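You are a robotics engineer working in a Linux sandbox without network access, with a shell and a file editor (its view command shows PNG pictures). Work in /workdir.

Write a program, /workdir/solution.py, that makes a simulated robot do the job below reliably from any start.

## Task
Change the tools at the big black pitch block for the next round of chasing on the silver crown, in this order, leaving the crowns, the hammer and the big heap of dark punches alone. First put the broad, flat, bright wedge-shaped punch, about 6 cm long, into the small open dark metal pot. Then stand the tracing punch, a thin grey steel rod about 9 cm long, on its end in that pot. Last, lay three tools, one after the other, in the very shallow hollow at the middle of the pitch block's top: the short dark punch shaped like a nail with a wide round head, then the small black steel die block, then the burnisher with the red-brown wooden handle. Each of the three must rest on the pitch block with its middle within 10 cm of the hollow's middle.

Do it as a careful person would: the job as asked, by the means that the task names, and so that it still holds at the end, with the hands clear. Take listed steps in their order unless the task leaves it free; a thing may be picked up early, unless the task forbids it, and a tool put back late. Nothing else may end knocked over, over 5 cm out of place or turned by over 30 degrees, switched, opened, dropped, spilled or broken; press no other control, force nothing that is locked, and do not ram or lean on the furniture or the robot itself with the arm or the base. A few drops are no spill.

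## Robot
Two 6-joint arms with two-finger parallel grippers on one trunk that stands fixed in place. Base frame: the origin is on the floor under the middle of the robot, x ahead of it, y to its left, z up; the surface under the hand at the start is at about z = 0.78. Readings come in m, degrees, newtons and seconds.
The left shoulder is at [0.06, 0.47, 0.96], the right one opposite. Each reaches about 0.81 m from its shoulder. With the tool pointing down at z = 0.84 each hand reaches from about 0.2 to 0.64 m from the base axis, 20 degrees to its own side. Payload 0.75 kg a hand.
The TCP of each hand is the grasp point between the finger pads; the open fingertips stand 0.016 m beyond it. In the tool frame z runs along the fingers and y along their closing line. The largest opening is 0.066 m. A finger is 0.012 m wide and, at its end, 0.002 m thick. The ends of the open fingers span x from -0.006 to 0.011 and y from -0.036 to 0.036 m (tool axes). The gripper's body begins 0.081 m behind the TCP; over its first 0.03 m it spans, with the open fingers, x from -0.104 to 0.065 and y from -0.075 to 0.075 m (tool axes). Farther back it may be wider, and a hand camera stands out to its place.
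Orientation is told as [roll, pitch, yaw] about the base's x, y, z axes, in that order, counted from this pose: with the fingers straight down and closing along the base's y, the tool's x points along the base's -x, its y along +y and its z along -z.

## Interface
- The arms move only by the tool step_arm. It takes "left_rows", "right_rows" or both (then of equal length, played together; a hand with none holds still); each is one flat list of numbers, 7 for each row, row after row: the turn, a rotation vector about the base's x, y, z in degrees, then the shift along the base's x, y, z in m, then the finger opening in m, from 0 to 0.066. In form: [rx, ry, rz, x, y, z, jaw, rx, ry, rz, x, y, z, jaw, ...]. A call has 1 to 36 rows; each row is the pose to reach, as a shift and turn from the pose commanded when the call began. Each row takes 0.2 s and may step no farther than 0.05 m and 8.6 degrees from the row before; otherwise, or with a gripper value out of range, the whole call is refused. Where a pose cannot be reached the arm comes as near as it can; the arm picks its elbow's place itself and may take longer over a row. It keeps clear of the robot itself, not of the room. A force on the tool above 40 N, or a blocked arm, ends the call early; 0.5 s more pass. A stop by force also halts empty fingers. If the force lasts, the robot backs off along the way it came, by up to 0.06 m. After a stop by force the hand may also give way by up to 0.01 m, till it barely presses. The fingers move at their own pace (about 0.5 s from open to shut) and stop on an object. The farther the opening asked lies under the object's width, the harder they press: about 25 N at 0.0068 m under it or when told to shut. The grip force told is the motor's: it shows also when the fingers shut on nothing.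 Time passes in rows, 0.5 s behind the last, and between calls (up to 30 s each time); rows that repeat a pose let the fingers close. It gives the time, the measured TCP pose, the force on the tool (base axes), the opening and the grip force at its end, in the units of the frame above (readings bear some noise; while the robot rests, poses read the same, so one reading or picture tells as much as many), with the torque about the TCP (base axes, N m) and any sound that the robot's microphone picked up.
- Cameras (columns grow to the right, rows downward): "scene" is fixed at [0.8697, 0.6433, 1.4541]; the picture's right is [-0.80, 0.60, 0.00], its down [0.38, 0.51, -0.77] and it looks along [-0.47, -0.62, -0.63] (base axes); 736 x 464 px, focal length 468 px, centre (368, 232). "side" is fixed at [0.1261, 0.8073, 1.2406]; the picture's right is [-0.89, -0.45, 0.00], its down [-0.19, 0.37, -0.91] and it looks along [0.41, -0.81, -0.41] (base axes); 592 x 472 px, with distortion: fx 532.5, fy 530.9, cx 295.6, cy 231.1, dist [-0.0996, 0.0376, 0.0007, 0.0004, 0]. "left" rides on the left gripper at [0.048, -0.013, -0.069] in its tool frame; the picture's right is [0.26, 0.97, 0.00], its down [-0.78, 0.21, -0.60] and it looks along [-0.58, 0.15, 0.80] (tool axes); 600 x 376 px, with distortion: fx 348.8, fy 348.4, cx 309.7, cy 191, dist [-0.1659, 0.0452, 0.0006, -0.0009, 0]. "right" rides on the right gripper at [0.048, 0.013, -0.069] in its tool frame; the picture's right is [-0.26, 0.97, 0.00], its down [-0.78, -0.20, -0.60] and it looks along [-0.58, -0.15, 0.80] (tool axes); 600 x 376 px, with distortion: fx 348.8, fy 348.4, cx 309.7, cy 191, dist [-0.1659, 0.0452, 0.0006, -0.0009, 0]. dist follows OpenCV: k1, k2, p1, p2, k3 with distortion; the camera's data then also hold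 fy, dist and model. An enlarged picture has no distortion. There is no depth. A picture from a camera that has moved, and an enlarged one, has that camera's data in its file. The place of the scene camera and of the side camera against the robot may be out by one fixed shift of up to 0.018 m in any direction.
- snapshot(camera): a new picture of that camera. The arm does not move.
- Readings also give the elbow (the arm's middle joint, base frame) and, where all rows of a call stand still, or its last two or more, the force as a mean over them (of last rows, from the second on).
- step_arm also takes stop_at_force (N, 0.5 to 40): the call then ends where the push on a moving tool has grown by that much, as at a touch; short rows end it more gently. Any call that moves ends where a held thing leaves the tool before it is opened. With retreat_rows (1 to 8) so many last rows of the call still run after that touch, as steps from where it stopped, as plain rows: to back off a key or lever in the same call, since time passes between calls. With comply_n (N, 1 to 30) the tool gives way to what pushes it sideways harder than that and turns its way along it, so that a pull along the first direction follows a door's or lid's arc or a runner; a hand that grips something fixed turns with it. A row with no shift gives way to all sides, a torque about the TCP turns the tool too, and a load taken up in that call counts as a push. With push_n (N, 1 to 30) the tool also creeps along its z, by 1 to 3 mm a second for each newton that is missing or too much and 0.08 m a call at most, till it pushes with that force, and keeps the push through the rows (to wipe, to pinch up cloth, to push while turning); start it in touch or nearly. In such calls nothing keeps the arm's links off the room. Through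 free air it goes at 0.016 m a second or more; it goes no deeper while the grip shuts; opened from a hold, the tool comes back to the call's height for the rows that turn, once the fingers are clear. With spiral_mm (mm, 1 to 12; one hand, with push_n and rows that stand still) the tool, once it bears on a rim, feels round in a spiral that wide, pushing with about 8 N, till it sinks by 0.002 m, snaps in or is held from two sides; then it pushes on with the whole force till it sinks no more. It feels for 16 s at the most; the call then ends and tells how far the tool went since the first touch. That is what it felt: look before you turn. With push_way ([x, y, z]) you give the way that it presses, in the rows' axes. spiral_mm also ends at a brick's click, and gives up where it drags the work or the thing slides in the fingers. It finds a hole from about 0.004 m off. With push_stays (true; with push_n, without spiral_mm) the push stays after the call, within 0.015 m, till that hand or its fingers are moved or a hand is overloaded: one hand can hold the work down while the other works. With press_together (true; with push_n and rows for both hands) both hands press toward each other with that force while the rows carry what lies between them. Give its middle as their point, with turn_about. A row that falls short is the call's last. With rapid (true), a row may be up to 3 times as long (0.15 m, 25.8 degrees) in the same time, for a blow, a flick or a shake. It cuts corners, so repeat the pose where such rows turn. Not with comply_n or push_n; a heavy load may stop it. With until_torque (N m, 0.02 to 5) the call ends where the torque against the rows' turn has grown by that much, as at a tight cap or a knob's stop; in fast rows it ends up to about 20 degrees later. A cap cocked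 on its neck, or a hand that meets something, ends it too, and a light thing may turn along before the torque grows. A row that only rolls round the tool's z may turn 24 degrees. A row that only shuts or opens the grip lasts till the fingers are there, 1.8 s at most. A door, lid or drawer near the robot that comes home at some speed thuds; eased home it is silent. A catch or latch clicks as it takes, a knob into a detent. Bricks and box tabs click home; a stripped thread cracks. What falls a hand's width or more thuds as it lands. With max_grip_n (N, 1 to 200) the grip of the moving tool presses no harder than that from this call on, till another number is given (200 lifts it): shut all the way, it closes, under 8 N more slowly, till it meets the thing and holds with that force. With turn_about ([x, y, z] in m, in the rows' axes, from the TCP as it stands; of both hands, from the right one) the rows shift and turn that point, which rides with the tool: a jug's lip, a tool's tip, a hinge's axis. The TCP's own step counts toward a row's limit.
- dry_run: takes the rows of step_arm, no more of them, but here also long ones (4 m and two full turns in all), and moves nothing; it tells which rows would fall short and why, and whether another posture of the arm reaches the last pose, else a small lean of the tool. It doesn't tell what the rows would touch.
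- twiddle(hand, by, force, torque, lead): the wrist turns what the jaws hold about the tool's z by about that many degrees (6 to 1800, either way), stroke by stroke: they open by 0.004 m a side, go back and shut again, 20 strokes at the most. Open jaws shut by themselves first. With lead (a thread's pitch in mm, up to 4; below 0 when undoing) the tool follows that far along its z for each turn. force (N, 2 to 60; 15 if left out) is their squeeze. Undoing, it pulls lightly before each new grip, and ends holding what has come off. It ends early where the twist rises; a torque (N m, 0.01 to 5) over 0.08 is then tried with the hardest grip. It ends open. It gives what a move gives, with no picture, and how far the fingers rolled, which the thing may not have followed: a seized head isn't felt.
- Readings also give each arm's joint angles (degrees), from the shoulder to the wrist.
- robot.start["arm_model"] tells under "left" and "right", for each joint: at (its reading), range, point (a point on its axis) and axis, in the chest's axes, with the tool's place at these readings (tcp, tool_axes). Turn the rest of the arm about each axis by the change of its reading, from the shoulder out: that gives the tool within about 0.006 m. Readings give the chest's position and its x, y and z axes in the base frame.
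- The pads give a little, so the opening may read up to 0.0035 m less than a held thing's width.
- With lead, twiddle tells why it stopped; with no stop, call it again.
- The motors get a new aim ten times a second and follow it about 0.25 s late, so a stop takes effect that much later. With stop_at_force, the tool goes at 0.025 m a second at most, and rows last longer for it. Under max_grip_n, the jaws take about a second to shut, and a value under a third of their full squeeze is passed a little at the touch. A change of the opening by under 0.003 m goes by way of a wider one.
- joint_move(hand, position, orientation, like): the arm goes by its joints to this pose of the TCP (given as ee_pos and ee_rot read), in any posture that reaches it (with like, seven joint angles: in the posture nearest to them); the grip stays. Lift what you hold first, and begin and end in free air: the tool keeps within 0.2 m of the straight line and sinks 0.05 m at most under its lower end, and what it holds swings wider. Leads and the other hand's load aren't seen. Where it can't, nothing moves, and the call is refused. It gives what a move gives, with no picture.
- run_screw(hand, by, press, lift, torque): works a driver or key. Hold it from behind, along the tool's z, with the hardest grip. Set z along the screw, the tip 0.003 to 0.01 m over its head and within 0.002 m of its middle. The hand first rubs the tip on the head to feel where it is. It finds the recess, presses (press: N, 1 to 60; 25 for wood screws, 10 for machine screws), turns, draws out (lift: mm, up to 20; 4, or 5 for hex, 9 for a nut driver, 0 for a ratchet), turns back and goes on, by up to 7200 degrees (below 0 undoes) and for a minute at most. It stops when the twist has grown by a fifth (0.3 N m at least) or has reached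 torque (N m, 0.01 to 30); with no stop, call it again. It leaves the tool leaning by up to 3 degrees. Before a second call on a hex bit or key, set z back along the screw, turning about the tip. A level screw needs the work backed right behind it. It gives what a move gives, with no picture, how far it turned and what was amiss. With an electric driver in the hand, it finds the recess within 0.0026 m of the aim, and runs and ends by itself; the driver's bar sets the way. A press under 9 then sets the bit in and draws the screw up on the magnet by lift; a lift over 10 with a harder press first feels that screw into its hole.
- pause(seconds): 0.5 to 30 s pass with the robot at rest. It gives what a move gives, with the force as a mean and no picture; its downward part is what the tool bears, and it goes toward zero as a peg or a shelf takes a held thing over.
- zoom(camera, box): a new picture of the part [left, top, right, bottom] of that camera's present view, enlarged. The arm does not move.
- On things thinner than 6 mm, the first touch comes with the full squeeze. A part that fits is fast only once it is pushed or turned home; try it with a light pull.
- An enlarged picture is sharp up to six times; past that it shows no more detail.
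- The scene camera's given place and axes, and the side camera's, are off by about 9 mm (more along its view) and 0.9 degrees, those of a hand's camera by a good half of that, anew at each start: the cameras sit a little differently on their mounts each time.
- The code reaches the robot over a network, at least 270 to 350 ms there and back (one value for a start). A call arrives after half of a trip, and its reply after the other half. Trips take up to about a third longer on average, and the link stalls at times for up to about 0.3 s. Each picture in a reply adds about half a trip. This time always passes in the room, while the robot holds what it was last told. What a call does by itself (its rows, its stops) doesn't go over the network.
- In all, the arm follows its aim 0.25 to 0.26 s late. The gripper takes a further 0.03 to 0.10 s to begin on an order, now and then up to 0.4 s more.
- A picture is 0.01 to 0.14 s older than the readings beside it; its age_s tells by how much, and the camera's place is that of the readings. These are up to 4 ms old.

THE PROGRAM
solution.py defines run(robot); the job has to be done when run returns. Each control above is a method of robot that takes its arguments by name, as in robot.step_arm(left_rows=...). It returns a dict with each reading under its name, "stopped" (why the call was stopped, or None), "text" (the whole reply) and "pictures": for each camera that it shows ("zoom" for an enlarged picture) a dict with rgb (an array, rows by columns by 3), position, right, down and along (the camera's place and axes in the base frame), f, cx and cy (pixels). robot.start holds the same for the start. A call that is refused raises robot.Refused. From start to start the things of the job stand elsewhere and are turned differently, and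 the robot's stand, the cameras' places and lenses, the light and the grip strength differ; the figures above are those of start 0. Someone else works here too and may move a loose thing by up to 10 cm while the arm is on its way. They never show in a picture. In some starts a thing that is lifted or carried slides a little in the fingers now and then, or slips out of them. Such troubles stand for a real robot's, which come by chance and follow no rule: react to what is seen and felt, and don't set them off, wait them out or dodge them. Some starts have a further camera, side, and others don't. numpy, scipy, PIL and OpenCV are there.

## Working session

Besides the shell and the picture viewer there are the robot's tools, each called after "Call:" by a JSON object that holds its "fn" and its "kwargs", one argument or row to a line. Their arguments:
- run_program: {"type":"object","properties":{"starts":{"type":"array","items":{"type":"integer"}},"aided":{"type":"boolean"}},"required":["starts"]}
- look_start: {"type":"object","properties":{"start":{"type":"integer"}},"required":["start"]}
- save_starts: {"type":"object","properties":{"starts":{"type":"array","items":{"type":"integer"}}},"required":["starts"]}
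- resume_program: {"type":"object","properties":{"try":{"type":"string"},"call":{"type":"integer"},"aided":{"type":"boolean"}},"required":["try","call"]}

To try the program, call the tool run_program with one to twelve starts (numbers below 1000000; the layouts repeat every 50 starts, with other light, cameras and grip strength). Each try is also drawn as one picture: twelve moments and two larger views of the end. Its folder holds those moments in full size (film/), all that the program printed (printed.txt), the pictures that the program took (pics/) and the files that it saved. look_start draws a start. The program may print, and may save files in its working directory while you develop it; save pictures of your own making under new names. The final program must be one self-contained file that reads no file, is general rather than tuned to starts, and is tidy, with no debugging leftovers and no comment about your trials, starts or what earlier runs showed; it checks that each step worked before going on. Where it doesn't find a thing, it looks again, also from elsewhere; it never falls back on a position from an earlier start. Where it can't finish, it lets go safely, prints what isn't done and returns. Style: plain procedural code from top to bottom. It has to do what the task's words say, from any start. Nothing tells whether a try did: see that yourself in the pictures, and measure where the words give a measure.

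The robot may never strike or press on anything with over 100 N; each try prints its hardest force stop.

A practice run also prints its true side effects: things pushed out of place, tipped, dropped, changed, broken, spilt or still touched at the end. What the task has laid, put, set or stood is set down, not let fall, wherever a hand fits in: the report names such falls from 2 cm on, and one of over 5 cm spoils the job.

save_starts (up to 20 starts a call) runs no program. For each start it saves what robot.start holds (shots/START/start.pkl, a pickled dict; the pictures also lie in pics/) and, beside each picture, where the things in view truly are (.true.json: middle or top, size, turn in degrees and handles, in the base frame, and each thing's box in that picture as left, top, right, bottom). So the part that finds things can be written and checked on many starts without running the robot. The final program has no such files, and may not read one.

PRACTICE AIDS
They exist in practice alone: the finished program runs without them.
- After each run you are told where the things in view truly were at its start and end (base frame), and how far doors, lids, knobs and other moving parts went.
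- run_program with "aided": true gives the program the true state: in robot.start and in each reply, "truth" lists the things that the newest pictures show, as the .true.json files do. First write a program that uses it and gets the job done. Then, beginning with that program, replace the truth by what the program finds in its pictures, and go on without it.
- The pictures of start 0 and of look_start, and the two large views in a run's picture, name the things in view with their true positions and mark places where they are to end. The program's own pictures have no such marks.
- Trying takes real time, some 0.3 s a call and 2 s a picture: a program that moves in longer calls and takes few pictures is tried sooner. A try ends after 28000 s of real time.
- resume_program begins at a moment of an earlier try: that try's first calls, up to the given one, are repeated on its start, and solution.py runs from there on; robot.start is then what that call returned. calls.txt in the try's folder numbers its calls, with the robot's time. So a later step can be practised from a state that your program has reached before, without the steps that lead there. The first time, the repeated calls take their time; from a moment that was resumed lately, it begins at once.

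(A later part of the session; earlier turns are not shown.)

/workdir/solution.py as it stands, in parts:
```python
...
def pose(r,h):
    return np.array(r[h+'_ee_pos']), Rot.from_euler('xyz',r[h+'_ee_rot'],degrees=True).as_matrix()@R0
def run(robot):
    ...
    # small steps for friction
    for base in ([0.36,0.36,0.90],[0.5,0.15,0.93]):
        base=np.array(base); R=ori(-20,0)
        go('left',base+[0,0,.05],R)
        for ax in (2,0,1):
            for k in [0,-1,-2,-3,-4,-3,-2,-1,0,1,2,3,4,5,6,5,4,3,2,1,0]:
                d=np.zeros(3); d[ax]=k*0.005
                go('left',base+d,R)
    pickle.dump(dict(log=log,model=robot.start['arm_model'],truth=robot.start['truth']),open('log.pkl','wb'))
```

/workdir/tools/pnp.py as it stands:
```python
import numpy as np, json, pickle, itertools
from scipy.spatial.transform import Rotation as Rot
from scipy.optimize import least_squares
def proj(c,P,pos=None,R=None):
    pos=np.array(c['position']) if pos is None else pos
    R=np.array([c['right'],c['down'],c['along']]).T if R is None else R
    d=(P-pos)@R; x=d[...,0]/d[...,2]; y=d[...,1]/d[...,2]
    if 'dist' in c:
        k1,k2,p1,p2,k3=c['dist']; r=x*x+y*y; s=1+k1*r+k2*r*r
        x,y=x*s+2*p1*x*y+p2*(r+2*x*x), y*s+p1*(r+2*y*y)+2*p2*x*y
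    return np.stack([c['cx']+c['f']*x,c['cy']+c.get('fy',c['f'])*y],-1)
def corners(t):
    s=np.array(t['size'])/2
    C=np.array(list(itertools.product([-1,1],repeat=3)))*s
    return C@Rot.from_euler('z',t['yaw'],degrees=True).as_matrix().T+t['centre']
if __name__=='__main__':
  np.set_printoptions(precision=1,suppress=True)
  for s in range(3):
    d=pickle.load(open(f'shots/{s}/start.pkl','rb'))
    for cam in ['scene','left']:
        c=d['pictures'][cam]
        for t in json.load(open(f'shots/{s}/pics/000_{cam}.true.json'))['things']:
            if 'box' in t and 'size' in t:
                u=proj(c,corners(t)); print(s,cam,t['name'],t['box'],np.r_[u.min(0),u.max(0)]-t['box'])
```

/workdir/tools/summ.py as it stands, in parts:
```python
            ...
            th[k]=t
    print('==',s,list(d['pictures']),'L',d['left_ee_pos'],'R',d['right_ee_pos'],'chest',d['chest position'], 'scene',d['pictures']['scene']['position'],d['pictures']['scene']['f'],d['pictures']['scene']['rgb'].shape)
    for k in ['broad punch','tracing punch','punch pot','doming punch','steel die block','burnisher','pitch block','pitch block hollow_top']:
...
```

View /workdir/view/m.png

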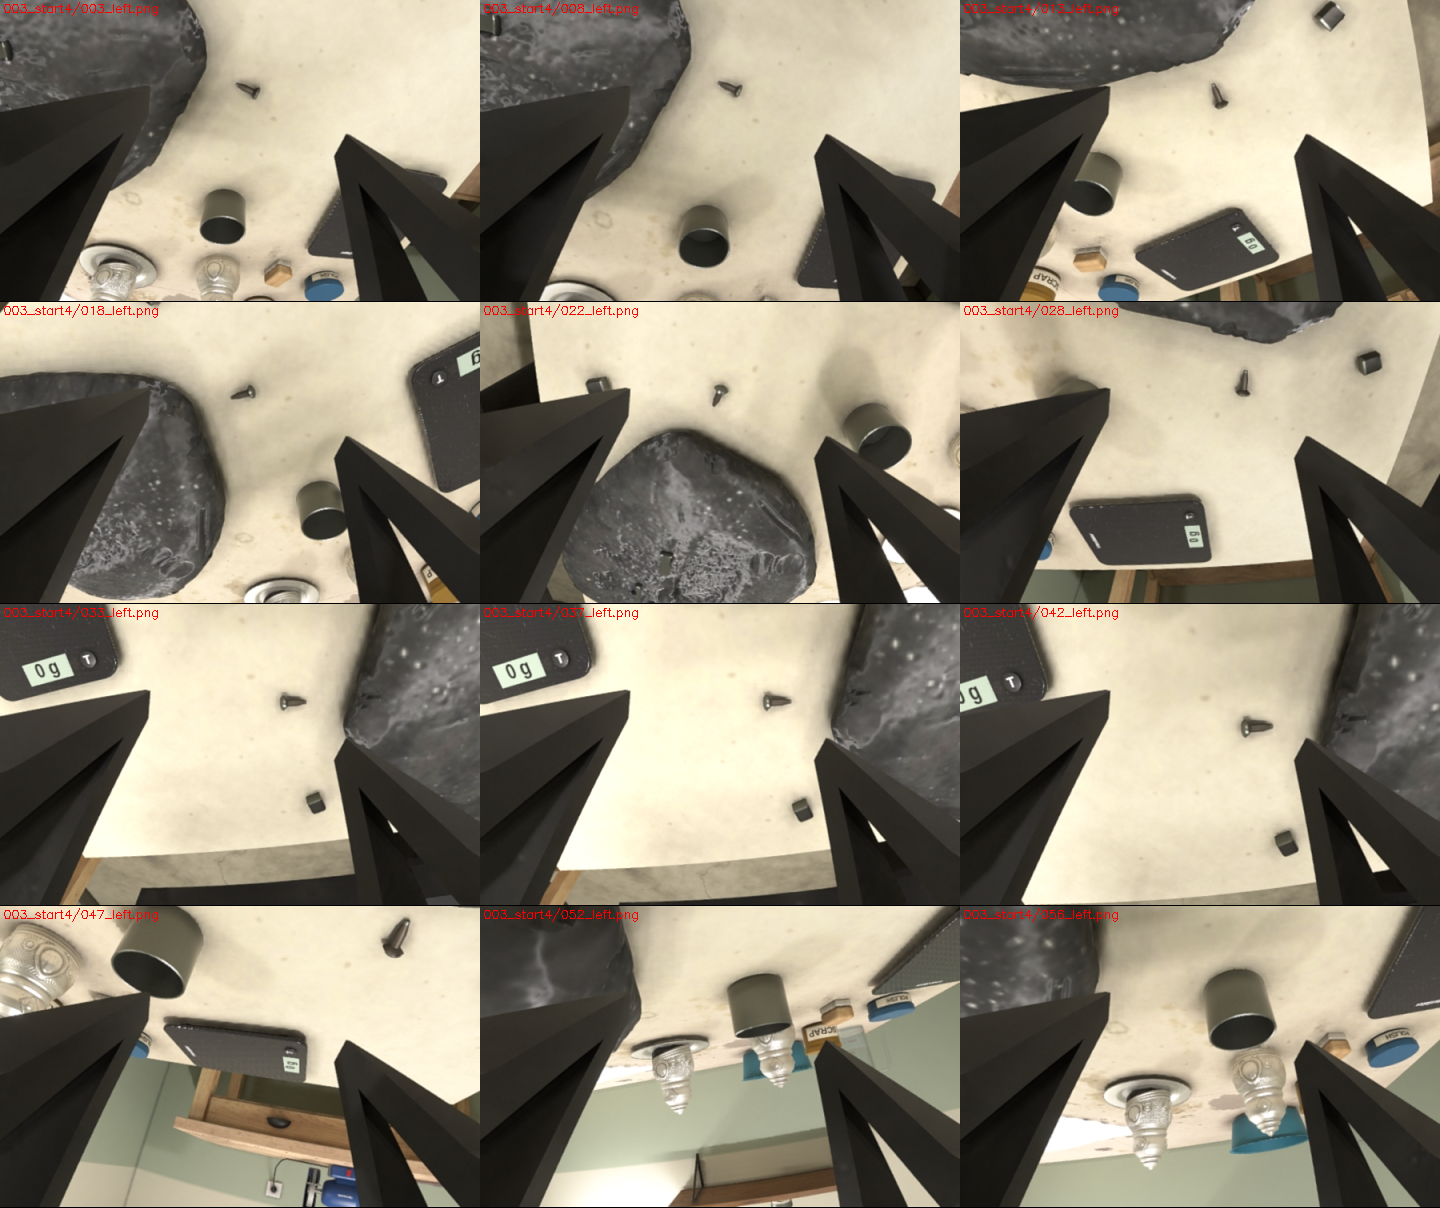

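```bash
cd /workdir; mkdir -p src exp
cat > src/a_motion.py <<'E'
from types import SimpleNamespace

import cv2
import numpy as np
from scipy import ndimage
from scipy.optimize import least_squares, minimize
from scipy.spatial.transform import Rotation

UP = np.array([0.0, 0.0, 1.0])
TOOL_DOWN = np.diag([-1.0, 1.0, -1.0])
TOOL_AHEAD = np.array([[0.0, 0.0, 1.0], [0.0, 1.0, 0.0], [-1.0, 0.0, 0.0]])
JAW_OPEN = 0.066


def turn(axes, *degrees):
    """Rotation matrices for turns about the named axes (capitals: each about the axis as turned so far)."""
    angles = np.stack(np.broadcast_arrays(*degrees), -1).astype(float)
    flat = Rotation.from_euler(axes, angles.reshape(-1, len(axes)), degrees=True).as_matrix()
    return flat.reshape(angles.shape[:-1] + (3, 3))


def tool_axes(heading, tilt, roll=0.0):
    """Fingers tilted from straight down toward a heading, then rolled about themselves."""
    return turn("ZYZ", heading, -np.asarray(tilt), roll) @ TOOL_DOWN


def forward(arm, q):
    """TCP and tool axes for the angles q = (heading, upper arm's rise, elbow's bend, forearm roll, wrist pitch, roll)."""
    q = np.asarray(q)
    upper = turn("ZY", q[..., 0], -q[..., 1])
    fore = turn("ZY", q[..., 0], q[..., 2] - q[..., 1])
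    axes = fore @ turn("XYX", q[..., 3], q[..., 4], q[..., 5]) @ TOOL_AHEAD
    return arm.shoulder + arm.links[0] * upper[..., 0] + arm.links[1] * fore[..., 0] + arm.links[2] * axes[..., 2], axes


def inverse(arm, pos, axes):
    """The angles that reach these poses with the elbow up and the wrist bent down."""
    upper, fore, hand = arm.links
    wrist = pos - hand * axes[..., 2] - arm.shoulder
    span = np.linalg.norm(wrist, axis=-1)
    heading = np.degrees(np.arctan2(wrist[..., 1], wrist[..., 0]))
    bend = np.arccos(np.clip((span ** 2 - upper ** 2 - fore ** 2) / (2 * upper * fore), -1, 1))
    rise = np.degrees(np.arcsin(wrist[..., 2] / span) + np.arctan2(fore * np.sin(bend), upper + fore * np.cos(bend)))
    bend = np.degrees(bend)
    m = np.swapaxes(turn("ZY", heading, bend - rise), -1, -2) @ axes @ TOOL_AHEAD.T
    wrist_angles = np.degrees([np.arctan2(m[..., 1, 0], -m[..., 2, 0]), np.arccos(np.clip(m[..., 0, 0], -1, 1)),
                               np.arctan2(m[..., 0, 1], m[..., 0, 2])])
    return np.stack([heading, rise, bend, *wrist_angles], -1)


JOINT_LOW = np.array([-120.0, 12.0, 16.0, -125.0, 14.0, -170.0])
JOINT_HIGH = np.array([120.0, 150.0, 150.0, 125.0, 121.0, 170.0])


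def joint_margin(q):
    return np.minimum(q - JOINT_LOW, JOINT_HIGH - q).min(-1)


def read_arm(arm, reply):
    arm.pos = np.array(reply[arm.name + "_ee_pos"])
    arm.axes = turn("xyz", *reply[arm.name + "_ee_rot"]) @ TOOL_DOWN
    arm.q = inverse(arm, arm.pos, arm.axes)
    arm.width = reply[arm.name + "_grip_width"]


def make_arm(robot, name):
    model = robot.start["arm_model"][name]
    shoulder, elbow, wrist = (np.array(model["point"][i]) for i in (1, 3, 5))
    links = np.linalg.norm([elbow - shoulder, wrist - elbow, model["tcp"] - wrist], axis=1)
    arm = SimpleNamespace(robot=robot, name=name, shoulder=shoulder + robot.start["chest position"], links=links,
                          jaw=JAW_OPEN, lead={1: np.array([0.3, 1.8, 0.5, 0.8, 0.3, 0.2]), -1: np.array([-0.3, 0.6, -1.3, -0.8, -0.9, -0.2])})
    read_arm(arm, robot.start)
    arm.sent = arm.pos, arm.axes
    arm.sent_q = arm.q.copy()
    return arm


def send(arm, qs, jaw, **options):
    """Plays joint aims as rows. Returns why the arm stopped early, or None."""
    for first in range(0, len(qs), 36):
        pos, axes = forward(arm, qs[first:first + 36])
        spin = Rotation.from_matrix(axes @ arm.sent[1].T).as_rotvec(degrees=True)
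        rows = np.c_[spin, pos - arm.sent[0], np.full(len(pos), jaw)]
        reply = arm.robot.step_arm(**{arm.name + "_rows": rows.ravel().tolist()}, **options)
        read_arm(arm, reply)
        arm.reply = reply
        arm.jaw = jaw
        if reply["stopped"]:
            arm.sent, arm.sent_q = (arm.pos, arm.axes), arm.q.copy()
            return reply["stopped"]
        arm.sent, arm.sent_q = (pos[-1], axes[-1]), qs[first:first + 36][-1]
    return None


def follow(arm, path, jaw=None, step=0.035, learn=True):
    """Runs through joint angles, each joint aimed ahead by as much as its friction holds it back."""
    aims, lead, at = [arm.sent_q], arm.sent_q - arm.q, arm.q.copy()
    way = np.zeros(6)
    for q in path:
        moving = np.abs(q - at) > 0.08
        way = np.where(moving, np.sign(q - at), way)
        at = np.where(moving, q, at)
        lead = np.where(way > 0, arm.lead[1], np.where(way < 0, arm.lead[-1], lead))
        aims.append(at + lead)
    aims = np.array(aims)
    pos, axes = forward(arm, aims)
    spin = np.degrees(Rotation.from_matrix(axes[1:] @ np.swapaxes(axes[:-1], 1, 2)).magnitude())
    cost = np.max([np.linalg.norm(np.diff(pos, axis=0), axis=1) / step, spin / 7.0, np.abs(np.diff(aims, axis=0)).max(1) / 9.0], 0)
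    time = np.r_[0, np.cumsum(cost + 1e-6)]
    ticks = np.linspace(0, time[-1], int(time[-1]) + 2)[1:]
    rows = np.array([np.interp(ticks, time, aims[:, j]) for j in range(6)]).T
    before = arm.q.copy()
    stopped = send(arm, np.r_[rows, rows[-1:]], arm.jaw if jaw is None else jaw)
    if learn and not stopped:
        last_leg = np.abs(at - path[max(len(path) * 2 // 3 - 1, 0)]) if len(path) > 2 else np.abs(at - before)
        for j in np.flatnonzero((np.abs(arm.q - before) > 0.25) & (way * (arm.q - before) > 0)):
            arm.lead[int(way[j])][j] = arm.sent_q[j] - arm.q[j]
    return stopped


def line(arm, pos, axes):
    """Joint angles along the straight way from where the tool is to a pose."""
    share = np.linspace(0, 1, 13)[1:, None]
    spin = Rotation.from_matrix(axes @ arm.axes.T).as_rotvec()
    return inverse(arm, arm.pos + share * (pos - arm.pos), Rotation.from_rotvec(share * spin).as_matrix() @ arm.axes)
E
cat > exp/e1.py <<'E'
import pickle
def run(robot):
    T={t['name']:t for t in robot.start['truth'] if 'centre' in t}
    log=[]
    L,Rr=make_arm(robot,'left'),make_arm(robot,'right')
    def rec(arm,p,R,q0,kind):
        log.append(dict(kind='move',sub=kind,h=arm.name,p=np.array(p),R=R,q0=q0,q=arm.q.copy(),qs=arm.sent_q.copy(),qt=inverse(arm,np.array(p),R),r={k:v for k,v in arm.reply.items() if k not in('pictures','truth')}))
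    def goj(arm,p,R,jaw=None):
        q=inverse(arm,np.array(p),R)
        if joint_margin(q)<0: print('skip',np.round(q)); return False
        q0=arm.q.copy()
        s=np.linspace(0,1,25)[1:,None]
        path=arm.q+s*(q-arm.q)
        if np.abs(q-arm.q).max()>40: path[:,1]+=8*np.sin(np.pi*s[:,0])
        st=follow(arm,path,jaw); rec(arm,p,R,q0,'j')
        if st: print(st)
        return True
    def gol(arm,p,R):
        q0=arm.q.copy()
        st=follow(arm,line(arm,np.array(p),R)); rec(arm,p,R,q0,'l')
        if st: print(st)
    def snap(arm,tag):
        r=robot.snapshot(camera=arm.name)
        log.append(dict(kind='snap',tag=tag,h=arm.name,pic=r['pictures'][arm.name],q=arm.q.copy(),qs=arm.sent_q.copy(),pos=arm.pos,axes=arm.axes,width=arm.width))
    def view(arm,target,R,dist,tag):
        look=R@np.array([-0.40,0.12,0.9]); look/=np.linalg.norm(look)
        p=np.array(target)-look*dist-R@np.array([0.048,-0.013,-0.069])
        if goj(arm,p,R): snap(arm,tag)
    goj(Rr,[0.35,-0.42,1.05],tool_axes(0,0))
    b=np.array(T['broad punch']['centre']);t=np.array(T['tracing punch']['centre'])
    view(L,(b+t)/2,tool_axes(-50,10),0.32,'both')
    view(L,(b+t)/2,tool_axes(-50,35,150),0.30,'both')
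    view(L,b,tool_axes(-90,15),0.2,'broad')
    view(L,b,tool_axes(-90,40),0.2,'broad')
    view(L,t,tool_axes(-90,40),0.2,'rod')
    view(L,t,tool_axes(-70,20),0.22,'rod')
    pot=np.array(T['punch pot']['centre']);dm=np.array(T['doming punch']['centre']);die=np.array(T['steel die block']['centre'])
    mid=(pot+dm+die)/3
    for hd,tl,ro,d in [(0,0,0,.38),(0,0,-60,.36),(0,0,60,.36),(-20,20,-90,.36),(-20,20,110,.36),(-35,35,180,.36),(-35,50,180,.30)]:
        view(L,mid,tool_axes(hd,tl,ro),d,'mid')
    for hd,tl,ro,d in [(-35,50,180,.26),(-35,50,180,.20),(-35,45,180,.17)]:
        view(L,pot+[0,0,.028],tool_axes(hd,tl,ro),d,'pot')
    for o in (dm,die):
        for hd,tl,ro,d in [(0,30,0,.24),(-10,30,150,.22),(60,10,0,.2)]:
            view(L,o,tool_axes(hd,tl,ro),d,'small')
    for base,R in (([0.42,0.38,0.93],tool_axes(-20,20)),([0.53,0.03,0.95],tool_axes(-45,38))):
        base=np.array(base)
        goj(L,base+[0,0,.03],R)
        for d in [(0,0,0),(0,0,-5),(0,0,-10),(0,0,-15),(0,0,-10),(0,0,0),(5,0,0),(10,0,0),(5,0,0),(5,5,0),(5,0,0),(5,0,-20),(5,0,20),(2,0,20),(2,3,20),(2,3,17)]:
            gol(L,base+np.array(d)/1000,R)
    goj(L,[0.35,0.42,1.05],tool_axes(0,0))
    bu=np.array(T['burnisher']['centre'])
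    for hd,tl,ro,d in [(0,0,0,.35),(0,20,90,.3),(10,30,-150,.25),(0,20,0,.22)]:
        view(Rr,bu,tool_axes(hd,tl,ro),d,'burn')
    view(Rr,(b+t)/2,tool_axes(45,20),0.33,'both')
    pickle.dump(dict(log=log,start={k:v for k,v in robot.start.items() if k!='text'}),open('log.pkl','wb'))
E
cat src/a_motion.py exp/e1.py > solution.py
python3 - <<'E'
import pickle,types
exec(open('/workdir/src/a_motion.py').read())
np.set_printoptions(precision=3,suppress=True)
rb=types.SimpleNamespace(start=pickle.load(open('/workdir/shots/0/start.pkl','rb')))
for h in('left','right'):
    a=make_arm(rb,h); print(a.links,a.q,rb.start[h+'_joint angles'],forward(a,a.q)[0]-a.pos,np.abs(forward(a,a.q)[1]-a.axes).max())
a=make_arm(rb,'left')
print(inverse(a,np.array([0.4387,0.0136,0.8894]),turn('xyz',-3.6,-33.6,-88.1)@TOOL_DOWN),[41.8, 39.3, 0.0, 69.9, 33.2, 53.8, -63.4])
print(inverse(a,np.array([0.6,0.4,0.87]),tool_axes(-35,50,180)))
E
```

```text
[0.306 0.3   0.2  ] [-39.217  76.786  83.699   0.058  83.65  -39.123] [39.2, 2.0, 0.0, 94.9, 0.0, 83.6, 39.1] [-0.  0.  0.] 5.551115123125783e-16
[0.306 0.3   0.2  ] [55.041 46.342 39.132  0.065 97.989 54.947] [55.1, 32.4, 0.0, 50.3, 0.1, 98.0, 54.9] [-0. -0.  0.] 1.1102230246251565e-16
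[-41.739  39.446  58.674 -33.304  53.791  63.462] [41.8, 39.3, 0.0, 69.9, 33.2, 53.8, -63.4]
[  2.444  51.246  93.067 -81.036  28.132 -73.934]
```

Call:
{"fn": "run_program", "kwargs": {
  "starts": [0,1,2,7,9,12],
  "aided": true
}}

```text
start 0: the program ran to its end; ended at 164 s after 88 calls; force stops 0; side effects: none; picture: runs/004_start0/film.png
truly, at the start (base frame, m): broad punch middle [0.48, 0.08, 0.854], turned -90.0 degrees; punch pot middle [0.586, 0.401, 0.807], turned 0.0 degrees; tracing punch middle [0.44, -0.04, 0.854], turned -90.0 degrees; punch pot top [0.586, 0.401, 0.784], turned 0.0 degrees; doming punch middle [0.51, 0.427, 0.785], turned 22.0 degrees; pitch block hollow top [0.555, 0.022, 0.842], turned 90.0 degrees; steel die block middle [0.343, 0.358, 0.788], turned -91.0 degrees; burnisher middle [0.491, -0.498, 0.788], turned -105.0 degrees; pitch block middle [0.518, 0.023, 0.819], turned 90.0 degrees; middle left upper drawer middle [0.477, -0.175, 0.637], slid to 0.0 (shut 0.0, open 0.34); far left upper drawer middle [0.477, 0.395, 0.637], slid to 0.0 (shut 0.0, open 0.34); scale tare button middle [0.594, 0.535, 0.799], slid to -0.0 (shut 0.0, open 0.002)
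truly, at the end (base frame, m): broad punch middle [0.48, 0.08, 0.854], turned -90.0 degrees; punch pot middle [0.586, 0.401, 0.807], turned 0.0 degrees; tracing punch middle [0.44, -0.04, 0.854], turned -90.0 degrees; punch pot top [0.586, 0.401, 0.784], turned 0.0 degrees; doming punch middle [0.51, 0.427, 0.785], turned 22.0 degrees; pitch block hollow top [0.555, 0.022, 0.842], turned 90.0 degrees; steel die block middle [0.343, 0.358, 0.788], turned -91.0 degrees; burnisher middle [0.491, -0.498, 0.788], turned -105.0 degrees; pitch block middle [0.518, 0.023, 0.819], turned 90.0 degrees; silver offcut middle [0.544, 0.055, 0.843], turned 90.0 degrees; scale tare button middle [0.594, 0.535, 0.799], slid to -0.0 (shut 0.0, open 0.002); middle left upper drawer middle [0.477, -0.175, 0.637], slid to 0.0 (shut 0.0, open 0.34); far left upper drawer middle [0.477, 0.395, 0.637], slid to 0.0 (shut 0.0, open 0.34)
truly, parts that move: middle left upper drawer slides from 0 (shut) to 340 (open) mm: 0 at the start, 0 to 0 on the way, 0 at the end; far left upper drawer slides from 0 (shut) to 340 (open) mm: 0 at the start, 0 to 0 on the way, 0 at the end; scale tare button slides from 0 (shut) to 2 (open) mm: -0 at the start, -0 to -0 on the way, -0 at the end; far left lower drawer slides from 0 (shut) to 340 (open) mm: 0 at the start, 0 to 0 on the way, 0 at the end; middle right upper drawer slides from 0 (shut) to 340 (open) mm: 0 at the start, 0 to 0 on the way, 0 at the end
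skip [-32. 103. 136.  22.  31. 171.]

start 1: the program ran to its end; ended at 167 s after 88 calls; force stops 0; side effects: none; picture: runs/004_start1/film.png
truly, at the start (base frame, m): broad punch middle [0.48, 0.08, 0.854], turned -90.0 degrees; punch pot middle [0.633, 0.37, 0.807], turned -151.0 degrees; tracing punch middle [0.44, -0.04, 0.854], turned -90.0 degrees; punch pot top [0.633, 0.37, 0.784], turned -151.0 degrees; doming punch middle [0.45, 0.31, 0.785], turned -28.0 degrees; pitch block hollow top [0.555, 0.022, 0.842], turned 90.0 degrees; steel die block middle [0.395, 0.421, 0.788], turned 27.0 degrees; burnisher middle [0.487, -0.424, 0.788], turned 178.0 degrees; pitch block middle [0.518, 0.023, 0.819], turned 90.0 degrees; silver offcut middle [0.544, 0.055, 0.843], turned 90.0 degrees
truly, at the end (base frame, m): broad punch middle [0.48, 0.08, 0.854], turned -90.0 degrees; punch pot middle [0.633, 0.37, 0.807], turned -151.0 degrees; tracing punch middle [0.44, -0.04, 0.854], turned -90.0 degrees; punch pot top [0.633, 0.37, 0.784], turned -151.0 degrees; doming punch middle [0.45, 0.31, 0.785], turned -28.0 degrees; pitch block hollow top [0.555, 0.022, 0.842], turned 90.0 degrees; steel die block middle [0.395, 0.421, 0.788], turned 27.0 degrees; burnisher middle [0.487, -0.424, 0.788], turned 178.0 degrees; pitch block middle [0.518, 0.023, 0.819], turned 90.0 degrees; scale tare button middle [0.594, 0.535, 0.799], slid to -0.0 (shut 0.0, open 0.002)
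truly, parts that move: scale tare button slides from 0 (shut) to 2 (open) mm: -0 at the start, -0 to -0 on the way, -0 at the end; far left upper drawer slides from 0 (shut) to 340 (open) mm: 0 at the start, 0 to 0 on the way, 0 at the end
skip [-29.  80. 114.  20.  29. 176.]

start 2: the program ran to its end; ended at 179 s after 89 calls; force stops 0; side effects: none; picture: runs/004_start2/film.png
truly, at the start (base frame, m): broad punch middle [0.48, 0.03, 0.854], turned -90.0 degrees; punch pot middle [0.752, 0.311, 0.807], turned 152.0 degrees; tracing punch middle [0.44, -0.09, 0.854], turned -90.0 degrees; punch pot top [0.752, 0.311, 0.784], turned 152.0 degrees; doming punch middle [0.428, 0.357, 0.785], turned -106.0 degrees; pitch block hollow top [0.555, -0.028, 0.842], turned 90.0 degrees; steel die block middle [0.353, 0.272, 0.788], turned 26.0 degrees; burnisher middle [0.488, -0.557, 0.788], turned -123.0 degrees; pitch block middle [0.518, -0.027, 0.819], turned 90.0 degrees; silver offcut middle [0.544, 0.005, 0.843], turned 90.0 degrees; scale tare button middle [0.594, 0.485, 0.799], slid to -0.0 (shut 0.0, open 0.002); far left upper drawer middle [0.477, 0.345, 0.637], slid to 0.0 (shut 0.0, open 0.34)
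truly, at the end (base frame, m): broad punch middle [0.48, 0.03, 0.854], turned -90.0 degrees; punch pot middle [0.76, 0.237, 0.807], turned 154.0 degrees; tracing punch middle [0.44, -0.09, 0.854], turned -90.0 degrees; punch pot top [0.76, 0.237, 0.784], turned 154.0 degrees; doming punch middle [0.428, 0.357, 0.785], turned -106.0 degrees; pitch block hollow top [0.555, -0.028, 0.842], turned 90.0 degrees; steel die block middle [0.353, 0.272, 0.788], turned 26.0 degrees; burnisher middle [0.488, -0.557, 0.788], turned -123.0 degrees; pitch block middle [0.518, -0.027, 0.819], turned 90.0 degrees; scale tare button middle [0.594, 0.485, 0.799], slid to -0.0 (shut 0.0, open 0.002); middle left upper drawer middle [0.477, -0.225, 0.637], slid to 0.0 (shut 0.0, open 0.34); scale middle [0.68, 0.54, 0.789], turned -90.0 degrees
truly, parts that move: scale tare button slides from 0 (shut) to 2 (open) mm: -0 at the start, -0 to -0 on the way, -0 at the end; far left upper drawer slides from 0 (shut) to 340 (open) mm: 0 at the start, 0 to 0 on the way, 0 at the end; middle left upper drawer slides from 0 (shut) to 340 (open) mm: 0 at the start, 0 to 0 on the way, 0 at the end; far left lower drawer slides from 0 (shut) to 340 (open) mm: 0 at the start, 0 to 0 on the way, 0 at the end
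skip [ -22.   87.  123.   14.   26. -174.]

start 7: the program ran to its end; ended at 180 s after 90 calls; force stops 0; side effects: none; picture: runs/004_start7/film.png
truly, at the start (base frame, m): broad punch middle [0.48, 0.13, 0.854], turned -90.0 degrees; punch pot middle [0.76, 0.397, 0.807], turned 105.0 degrees; tracing punch middle [0.44, 0.01, 0.854], turned -90.0 degrees; punch pot top [0.76, 0.397, 0.784], turned 105.0 degrees; doming punch middle [0.532, 0.448, 0.785], turned 94.0 degrees; pitch block hollow top [0.555, 0.072, 0.842], turned 90.0 degrees; steel die block middle [0.397, 0.409, 0.788], turned 1.0 degrees; burnisher middle [0.508, -0.485, 0.788], turned -66.0 degrees; pitch block middle [0.518, 0.073, 0.819], turned 90.0 degrees
truly, at the end (base frame, m): broad punch middle [0.48, 0.13, 0.854], turned -90.0 degrees; punch pot middle [0.76, 0.397, 0.807], turned 105.0 degrees; tracing punch middle [0.44, 0.01, 0.854], turned -90.0 degrees; punch pot top [0.76, 0.397, 0.784], turned 105.0 degrees; doming punch middle [0.532, 0.448, 0.785], turned 94.0 degrees; pitch block hollow top [0.555, 0.072, 0.842], turned 90.0 degrees; steel die block middle [0.397, 0.409, 0.788], turned 1.0 degrees; burnisher middle [0.508, -0.485, 0.788], turned -66.0 degrees; pitch block middle [0.518, 0.073, 0.819], turned 90.0 degrees; scale tare button middle [0.594, 0.585, 0.799], slid to -0.0 (shut 0.0, open 0.002)
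truly, parts that move: scale tare button slides from 0 (shut) to 2 (open) mm: -0 at the start, -0 to -0 on the way, -0 at the end; far left upper drawer slides from 0 (shut) to 340 (open) mm: 0 at the start, 0 to 0 on the way, 0 at the end; far left lower drawer slides from 0 (shut) to 340 (open) mm: 0 at the start, 0 to 0 on the way, 0 at the end

start 9: the program ran to its end; ended at 162 s after 86 calls; force stops 0; side effects: none; picture: runs/004_start9/film.png
truly, at the start (base frame, m): broad punch middle [0.53, 0.03, 0.854], turned -90.0 degrees; punch pot middle [0.737, 0.381, 0.807], turned 176.0 degrees; tracing punch middle [0.49, -0.09, 0.854], turned -90.0 degrees; punch pot top [0.737, 0.381, 0.784], turned 176.0 degrees; doming punch middle [0.567, 0.323, 0.785], turned 107.0 degrees; pitch block hollow top [0.605, -0.028, 0.842], turned 90.0 degrees; steel die block middle [0.434, 0.338, 0.788], turned -99.0 degrees; burnisher middle [0.538, -0.394, 0.788], turned -171.0 degrees; pitch block middle [0.568, -0.027, 0.819], turned 90.0 degrees
truly, at the end (base frame, m): broad punch middle [0.53, 0.03, 0.854], turned -90.0 degrees; punch pot middle [0.737, 0.381, 0.807], turned 176.0 degrees; tracing punch middle [0.49, -0.09, 0.854], turned -90.0 degrees; punch pot top [0.737, 0.381, 0.784], turned 176.0 degrees; doming punch middle [0.567, 0.323, 0.785], turned 107.0 degrees; pitch block hollow top [0.605, -0.028, 0.842], turned 90.0 degrees; steel die block middle [0.434, 0.338, 0.788], turned -99.0 degrees; burnisher middle [0.538, -0.394, 0.788], turned -171.0 degrees; pitch block middle [0.568, -0.027, 0.819], turned 90.0 degrees; scale tare button middle [0.644, 0.485, 0.799], slid to -0.0 (shut 0.0, open 0.002)
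truly, parts that move: far left upper drawer slides from 0 (shut) to 340 (open) mm: 0 at the start, 0 to 0 on the way, 0 at the end; scale tare button slides from 0 (shut) to 2 (open) mm: -0 at the start, -0 to -0 on the way, -0 at the end; middle left upper drawer slides from 0 (shut) to 340 (open) mm: 0 at the start, 0 to 0 on the way, 0 at the end; far left lower drawer slides from 0 (shut) to 340 (open) mm: 0 at the start, 0 to 0 on the way, 0 at the end
skip [-24.  28.   0.   0. 118. -84.]
skip [ -26.   85.  120.   17.   28. -179.]

start 12: the program ran to its end; ended at 148 s after 84 calls; force stops 0; side effects: none; picture: runs/004_start12/film.png
truly, at the start (base frame, m): broad punch middle [0.43, 0.08, 0.854], turned -90.0 degrees; punch pot middle [0.69, 0.382, 0.807], turned -146.0 degrees; tracing punch middle [0.39, -0.04, 0.854], turned -90.0 degrees; punch pot top [0.69, 0.382, 0.784], turned -146.0 degrees; doming punch middle [0.437, 0.321, 0.785], turned -44.0 degrees; pitch block hollow top [0.505, 0.022, 0.842], turned 90.0 degrees; steel die block middle [0.366, 0.429, 0.788], turned 43.0 degrees; burnisher middle [0.447, -0.335, 0.788], turned -112.0 degrees; pitch block middle [0.468, 0.023, 0.819], turned 90.0 degrees; silver offcut middle [0.494, 0.055, 0.843], turned 90.0 degrees
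truly, at the end (base frame, m): broad punch middle [0.43, 0.08, 0.854], turned -90.0 degrees; punch pot middle [0.69, 0.382, 0.807], turned -146.0 degrees; tracing punch middle [0.39, -0.04, 0.854], turned -90.0 degrees; punch pot top [0.69, 0.382, 0.784], turned -146.0 degrees; doming punch middle [0.437, 0.321, 0.785], turned -44.0 degrees; pitch block hollow top [0.505, 0.022, 0.842], turned 90.0 degrees; steel die block middle [0.366, 0.429, 0.788], turned 43.0 degrees; burnisher middle [0.447, -0.335, 0.788], turned -112.0 degrees; pitch block middle [0.468, 0.023, 0.819], turned 90.0 degrees; scale tare button middle [0.544, 0.535, 0.799], slid to -0.0 (shut 0.0, open 0.002); scale middle [0.63, 0.59, 0.789], turned -90.0 degrees; far left upper drawer middle [0.427, 0.395, 0.637], slid to 0.0 (shut 0.0, open 0.34)
truly, parts that move: scale tare button slides from 0 (shut) to 2 (open) mm: -0 at the start, -0 to -0 on the way, -0 at the end; middle left upper drawer slides from 0 (shut) to 340 (open) mm: 0 at the start, 0 to 0 on the way, 0 at the end; far left upper drawer slides from 0 (shut) to 340 (open) mm: 0 at the start, 0 to 0 on the way, 0 at the end
skip [-29.  83. 118.  20.  28. 176.]
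skip [-33. 118. 151.  29.  34. -53.]
skip [  33.   86.  116.  -20.   34. -173.]
```

```bash
cd /workdir; cat > tools/an3.py <<'E'
import pickle,sys,glob,numpy as np,cv2
np.set_printoptions(precision=1,suppress=True,linewidth=200)
for run in sys.argv[1:]:
    D=pickle.load(open(run+'/log.pkl','rb'))
    for sub in 'jl':
        mv=[l for l in D['log'] if l['kind']=='move' and l['sub']==sub]
        e=np.array([(np.array(l['r'][l['h']+'_ee_pos'])-l['p'])*1000 for l in mv])
        F=np.array([np.linalg.norm(l['r'][l['h']+'_ft_force']) for l in mv])
        print(run,sub,'rms',np.sqrt((e**2).mean(0)),'max',np.abs(e).max(0),'Fmax',F.max().round(0))
D=pickle.load(open(sys.argv[1]+'/log.pkl','rb'))
for l in [l for l in D['log'] if l['kind']=='move' and l['sub']=='l'][16:]:
    print((l['qt']-l['q0']),'lead',l['qs']-l['q'],'e',(np.array(l['r']['left_ee_pos'])-l['p'])*1000,l['r']['left_ft_force'])
ims=[]
for run in sys.argv[1:]:
    D=pickle.load(open(run+'/log.pkl','rb'))
    sn=[l for l in D['log'] if l['kind']=='snap' and l['tag'] in('both','broad','rod')]
    ims.append(np.hstack([cv2.resize(sn[i]['pic']['rgb'][:300,60:540,::-1],(400,250)) for i in (0,1,3,-1)]))
cv2.imwrite('view/m.png',np.vstack(ims))
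E
python3 tools/an3.py runs/004_start*
```

```text
runs/004_start0 j rms [3.7 2.8 6.6] max [10.1  8.8 18.4] Fmax 21.0
runs/004_start0 l rms [1.3 3.  5.2] max [ 3.   6.  12.6] Fmax 27.0
runs/004_start1 j rms [4.3 3.4 7.1] max [14.7 11.  18.8] Fmax 26.0
runs/004_start1 l rms [1.  0.9 4.9] max [ 2.5  2.  12.8] Fmax 30.0
runs/004_start12 j rms [3.1 2.2 6.1] max [ 7.3  5.3 15.5] Fmax 20.0
runs/004_start12 l rms [1.2 1.2 3.5] max [ 3.   2.6 10.1] Fmax 26.0
runs/004_start2 j rms [4.4 3.7 6.7] max [10.8 10.6 17.9] Fmax 29.0
runs/004_start2 l rms [1.4 2.1 6.5] max [ 3.3  3.9 20.6] Fmax 27.0
runs/004_start7 j rms [4.7 3.1 6.6] max [16.5  7.9 16. ] Fmax 29.0
runs/004_start7 l rms [1.9 2.  5.5] max [ 3.3  6.6 16. ] Fmax 30.0
runs/004_start9 j rms [3.5 2.9 7.5] max [ 9.1  9.8 18.6] Fmax 27.0
runs/004_start9 l rms [1.7 2.1 5.7] max [ 4.   7.8 17.6] Fmax 29.0
[-0.6 -0.4  3.4  0.1 -4.5  0. ] lead [-0.3 -0.2 -0.5  1.1  0.4 -1. ] e [ 0.1 -0.2 -2.1] [1.3, -1.5, 5.3]
[ 0.1 -0.3 -0.1 -0.2  0.2  0.4] lead [-0.2 -0.3 -1.1  1.4  0.7 -1.5] e [ 0.  -0.6  0.6] [-12.6, 11.6, -1.3]
[ 0.1 -0.3  0.5 -0.3 -0.6  0.3] lead [-0.3 -0.3 -0.4  1.4  0.1 -1.5] e [0.  0.  1.7] [2.8, -2.0, 6.8]
[ 0.  -0.3  0.7 -0.2 -1.   0.2] lead [-0.3 -0.1 -0.   1.2 -0.1 -1.3] e [ 0.5 -0.5  0.7] [2.3, -1.0, 5.9]
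[ 0.1  0.4 -0.2 -0.4  0.6  0.3] lead [-0.3  1.3 -1.   1.7  0.7 -1.6] e [ 0.4 -1.  -2.9] [-5.8, 6.2, -6.4]
[ 0.   0.8 -1.   0.2  1.9 -0. ] lead [-0.3  1.8 -0.8  1.2  0.4 -1.4] e [-1.  -0.4 -9.2] [-2.6, 3.9, -6.3]
[ 0.4  0.  -1.4 -0.3  0.4  0.8] lead [-0.   1.8 -1.1  1.4  0.5 -1.1] e [-2.7 -1.6 -1.6] [-2.4, 1.4, -7.0]
[ 0.7 -0.9 -1.9 -0.5  0.8  1. ] lead [-0.1 -0.6 -1.6  1.3  0.8 -1.3] e [-1.5 -0.6  2.4] [-16.9, 14.9, -3.0]
[-0.2  0.4  1.1 -0.1 -0.4 -0.1] lead [-0.4  1.3 -0.7  1.7 -0.  -1.3] e [-0.8  2.4 -8.5] [10.5, -9.5, 0.0]
[ 0.2  1.1  0.8 -0.1 -0.5  0.5] lead [-0.2  2.  -0.7  1.7  0.4 -1.4] e [  0.8  -0.2 -11.6] [18.2, -17.1, -1.1]
[-0.4  0.3 -1.4  0.3  1.  -0.7] lead [-0.4  1.2 -1.4  1.3  0.5 -1.3] e [ 0.2  0.6 -2.2] [-0.3, 0.2, -5.3]
[-0.1 -0.7  2.4 -0.  -3.5  0.2] lead [-0.4 -0.4 -0.6  1.3  0.4 -1.2] e [ 0.4 -0.1 -1.6] [2.4, -1.1, 5.8]
[-0.   1.9 -4.6  0.4  6.4 -0.2] lead [-0.4  2.4 -0.9  1.4  0.6 -1.2] e [  1.1  -2.1 -12.6] [1.4, 0.1, -7.7]
[-0.2  2.   1.4  0.5 -0.3 -0.2] lead [-0.3  2.5  0.   1.  -0.  -0.9] e [ 0.4 -0.6  2.2] [19.6, -18.6, 1.3]
[ 0.3  0.6  1.5 -0.3 -0.9  0.6] lead [-0.2  2.7  0.4  1.5 -0.2 -1.3] e [ 0.3  0.9 -0.6] [19.4, -18.1, 0.5]
[-0.1  0.1  0.7 -0.2 -1.1  0.1] lead [-0.2  2.7  0.5  1.4 -0.4 -1.2] e [0.8 0.9 0.3] [18.9, -16.9, 1.0]
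```

View /workdir/view/m.png

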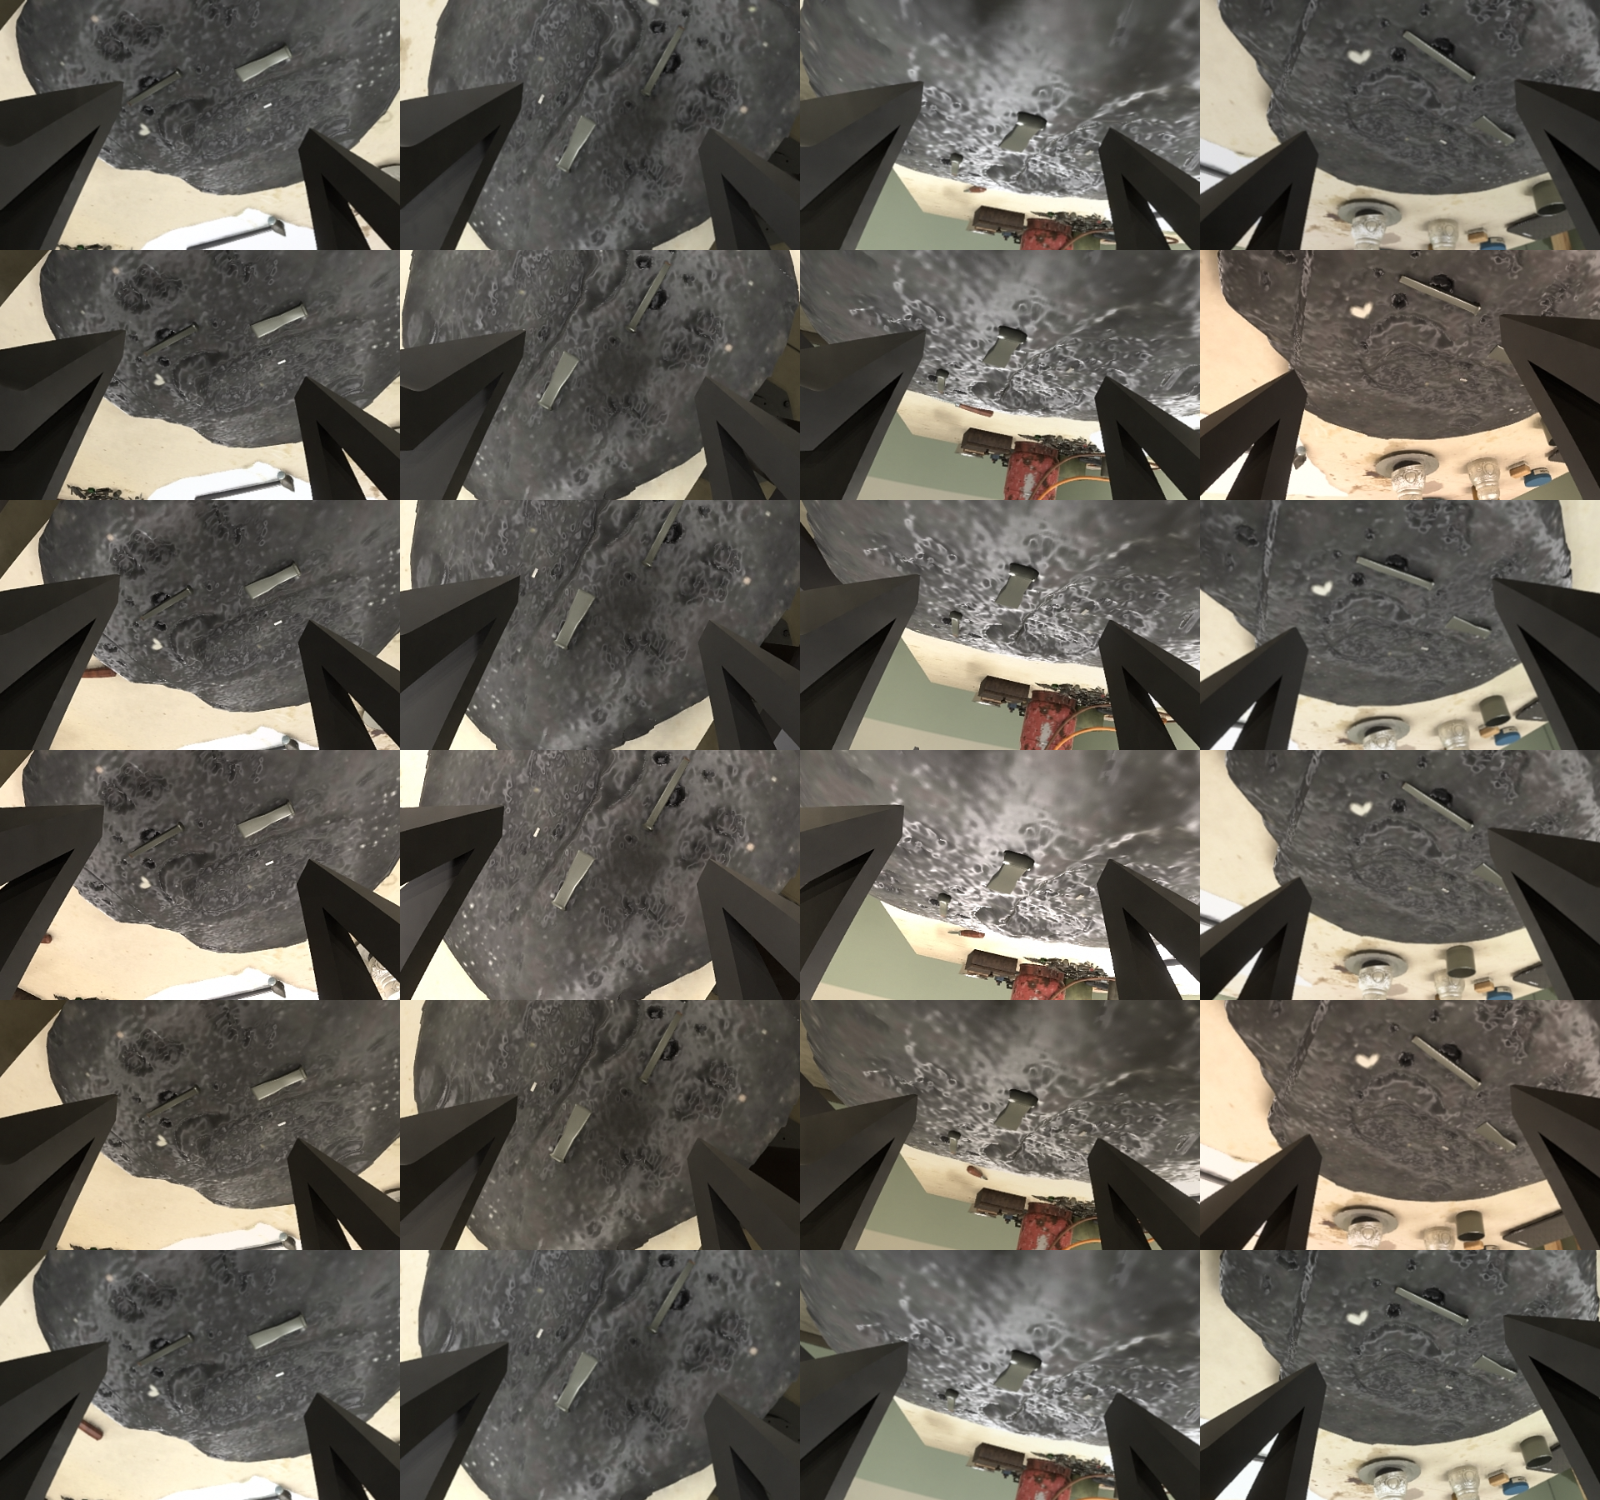

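```bash
cd /workdir; cat > tools/common.py <<'E'
import pickle,glob,sys,types,json
import numpy as np, cv2
np.set_printoptions(precision=3,suppress=True,linewidth=200)
def load(run): return pickle.load(open(run+'/log.pkl','rb'))
def truth(D): return {t['name']:t for t in D['start']['truth'] if 'centre' in t}
def grid(ims,cols,out='view/m.png'):
    h=max(i.shape[0] for i in ims);w=max(i.shape[1] for i in ims)
    t=[]
    for i in ims:
        if i.ndim==2:i=np.dstack([i]*3)
        c=np.zeros((h,w,3),np.uint8);c[:i.shape[0],:i.shape[1]]=np.clip(i,0,255);t.append(c)
    while len(t)%cols:t.append(t[0]*0)
    cv2.imwrite(out,np.vstack([np.hstack(t[i:i+cols]) for i in range(0,len(t),cols)])[...,::-1])
E
cat > tools/an4.py <<'E'
sys_=__import__('sys');sys_.path.insert(0,'tools')
from common import *
from pnp import proj
ims=[]
def rect(pic,c,yaw,hw,hh,res):
    u,v=np.meshgrid(np.arange(-hw,hw,res),np.arange(-hh,hh,res))
    a=np.radians(yaw);P=np.stack([c[0]+u*np.cos(a)+v*np.sin(a),c[1]+u*np.sin(a)-v*np.cos(a),u*0+c[2]],-1)
    m=proj(pic,P).astype(np.float32)
    im=cv2.remap(pic['rgb'],m[...,0],m[...,1],cv2.INTER_CUBIC)
    for k in np.arange(0,2*hw,.01): cv2.line(im,(int(k/res),0),(int(k/res),8),(255,0,0))
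    for k in np.arange(0,2*hh,.01): cv2.line(im,(0,int(k/res)),(8,int(k/res)),(255,0,0))
    return im
for run in ['runs/004_start0','runs/004_start7']:
    D=load(run);T=truth(D);sn=[l for l in D['log'] if l['kind']=='snap']
    g=lambda tag:[l['pic'] for l in sn if l['tag']==tag]
    for n,p,k in [('broad punch',g('both')[1],1),('tracing punch',g('both')[1],1),('doming punch',g('small')[1],1),('steel die block',g('small')[-1],1),('burnisher',g('burn')[-1],2),('burnisher',g('burn')[1],2)]:
        ims.append(rect(p,T[n]['centre'],T[n]['yaw'],.06*k,.04*k,.00024*k))
grid(ims,3)
E
python3 tools/an4.py
```

```text
(no output)
```

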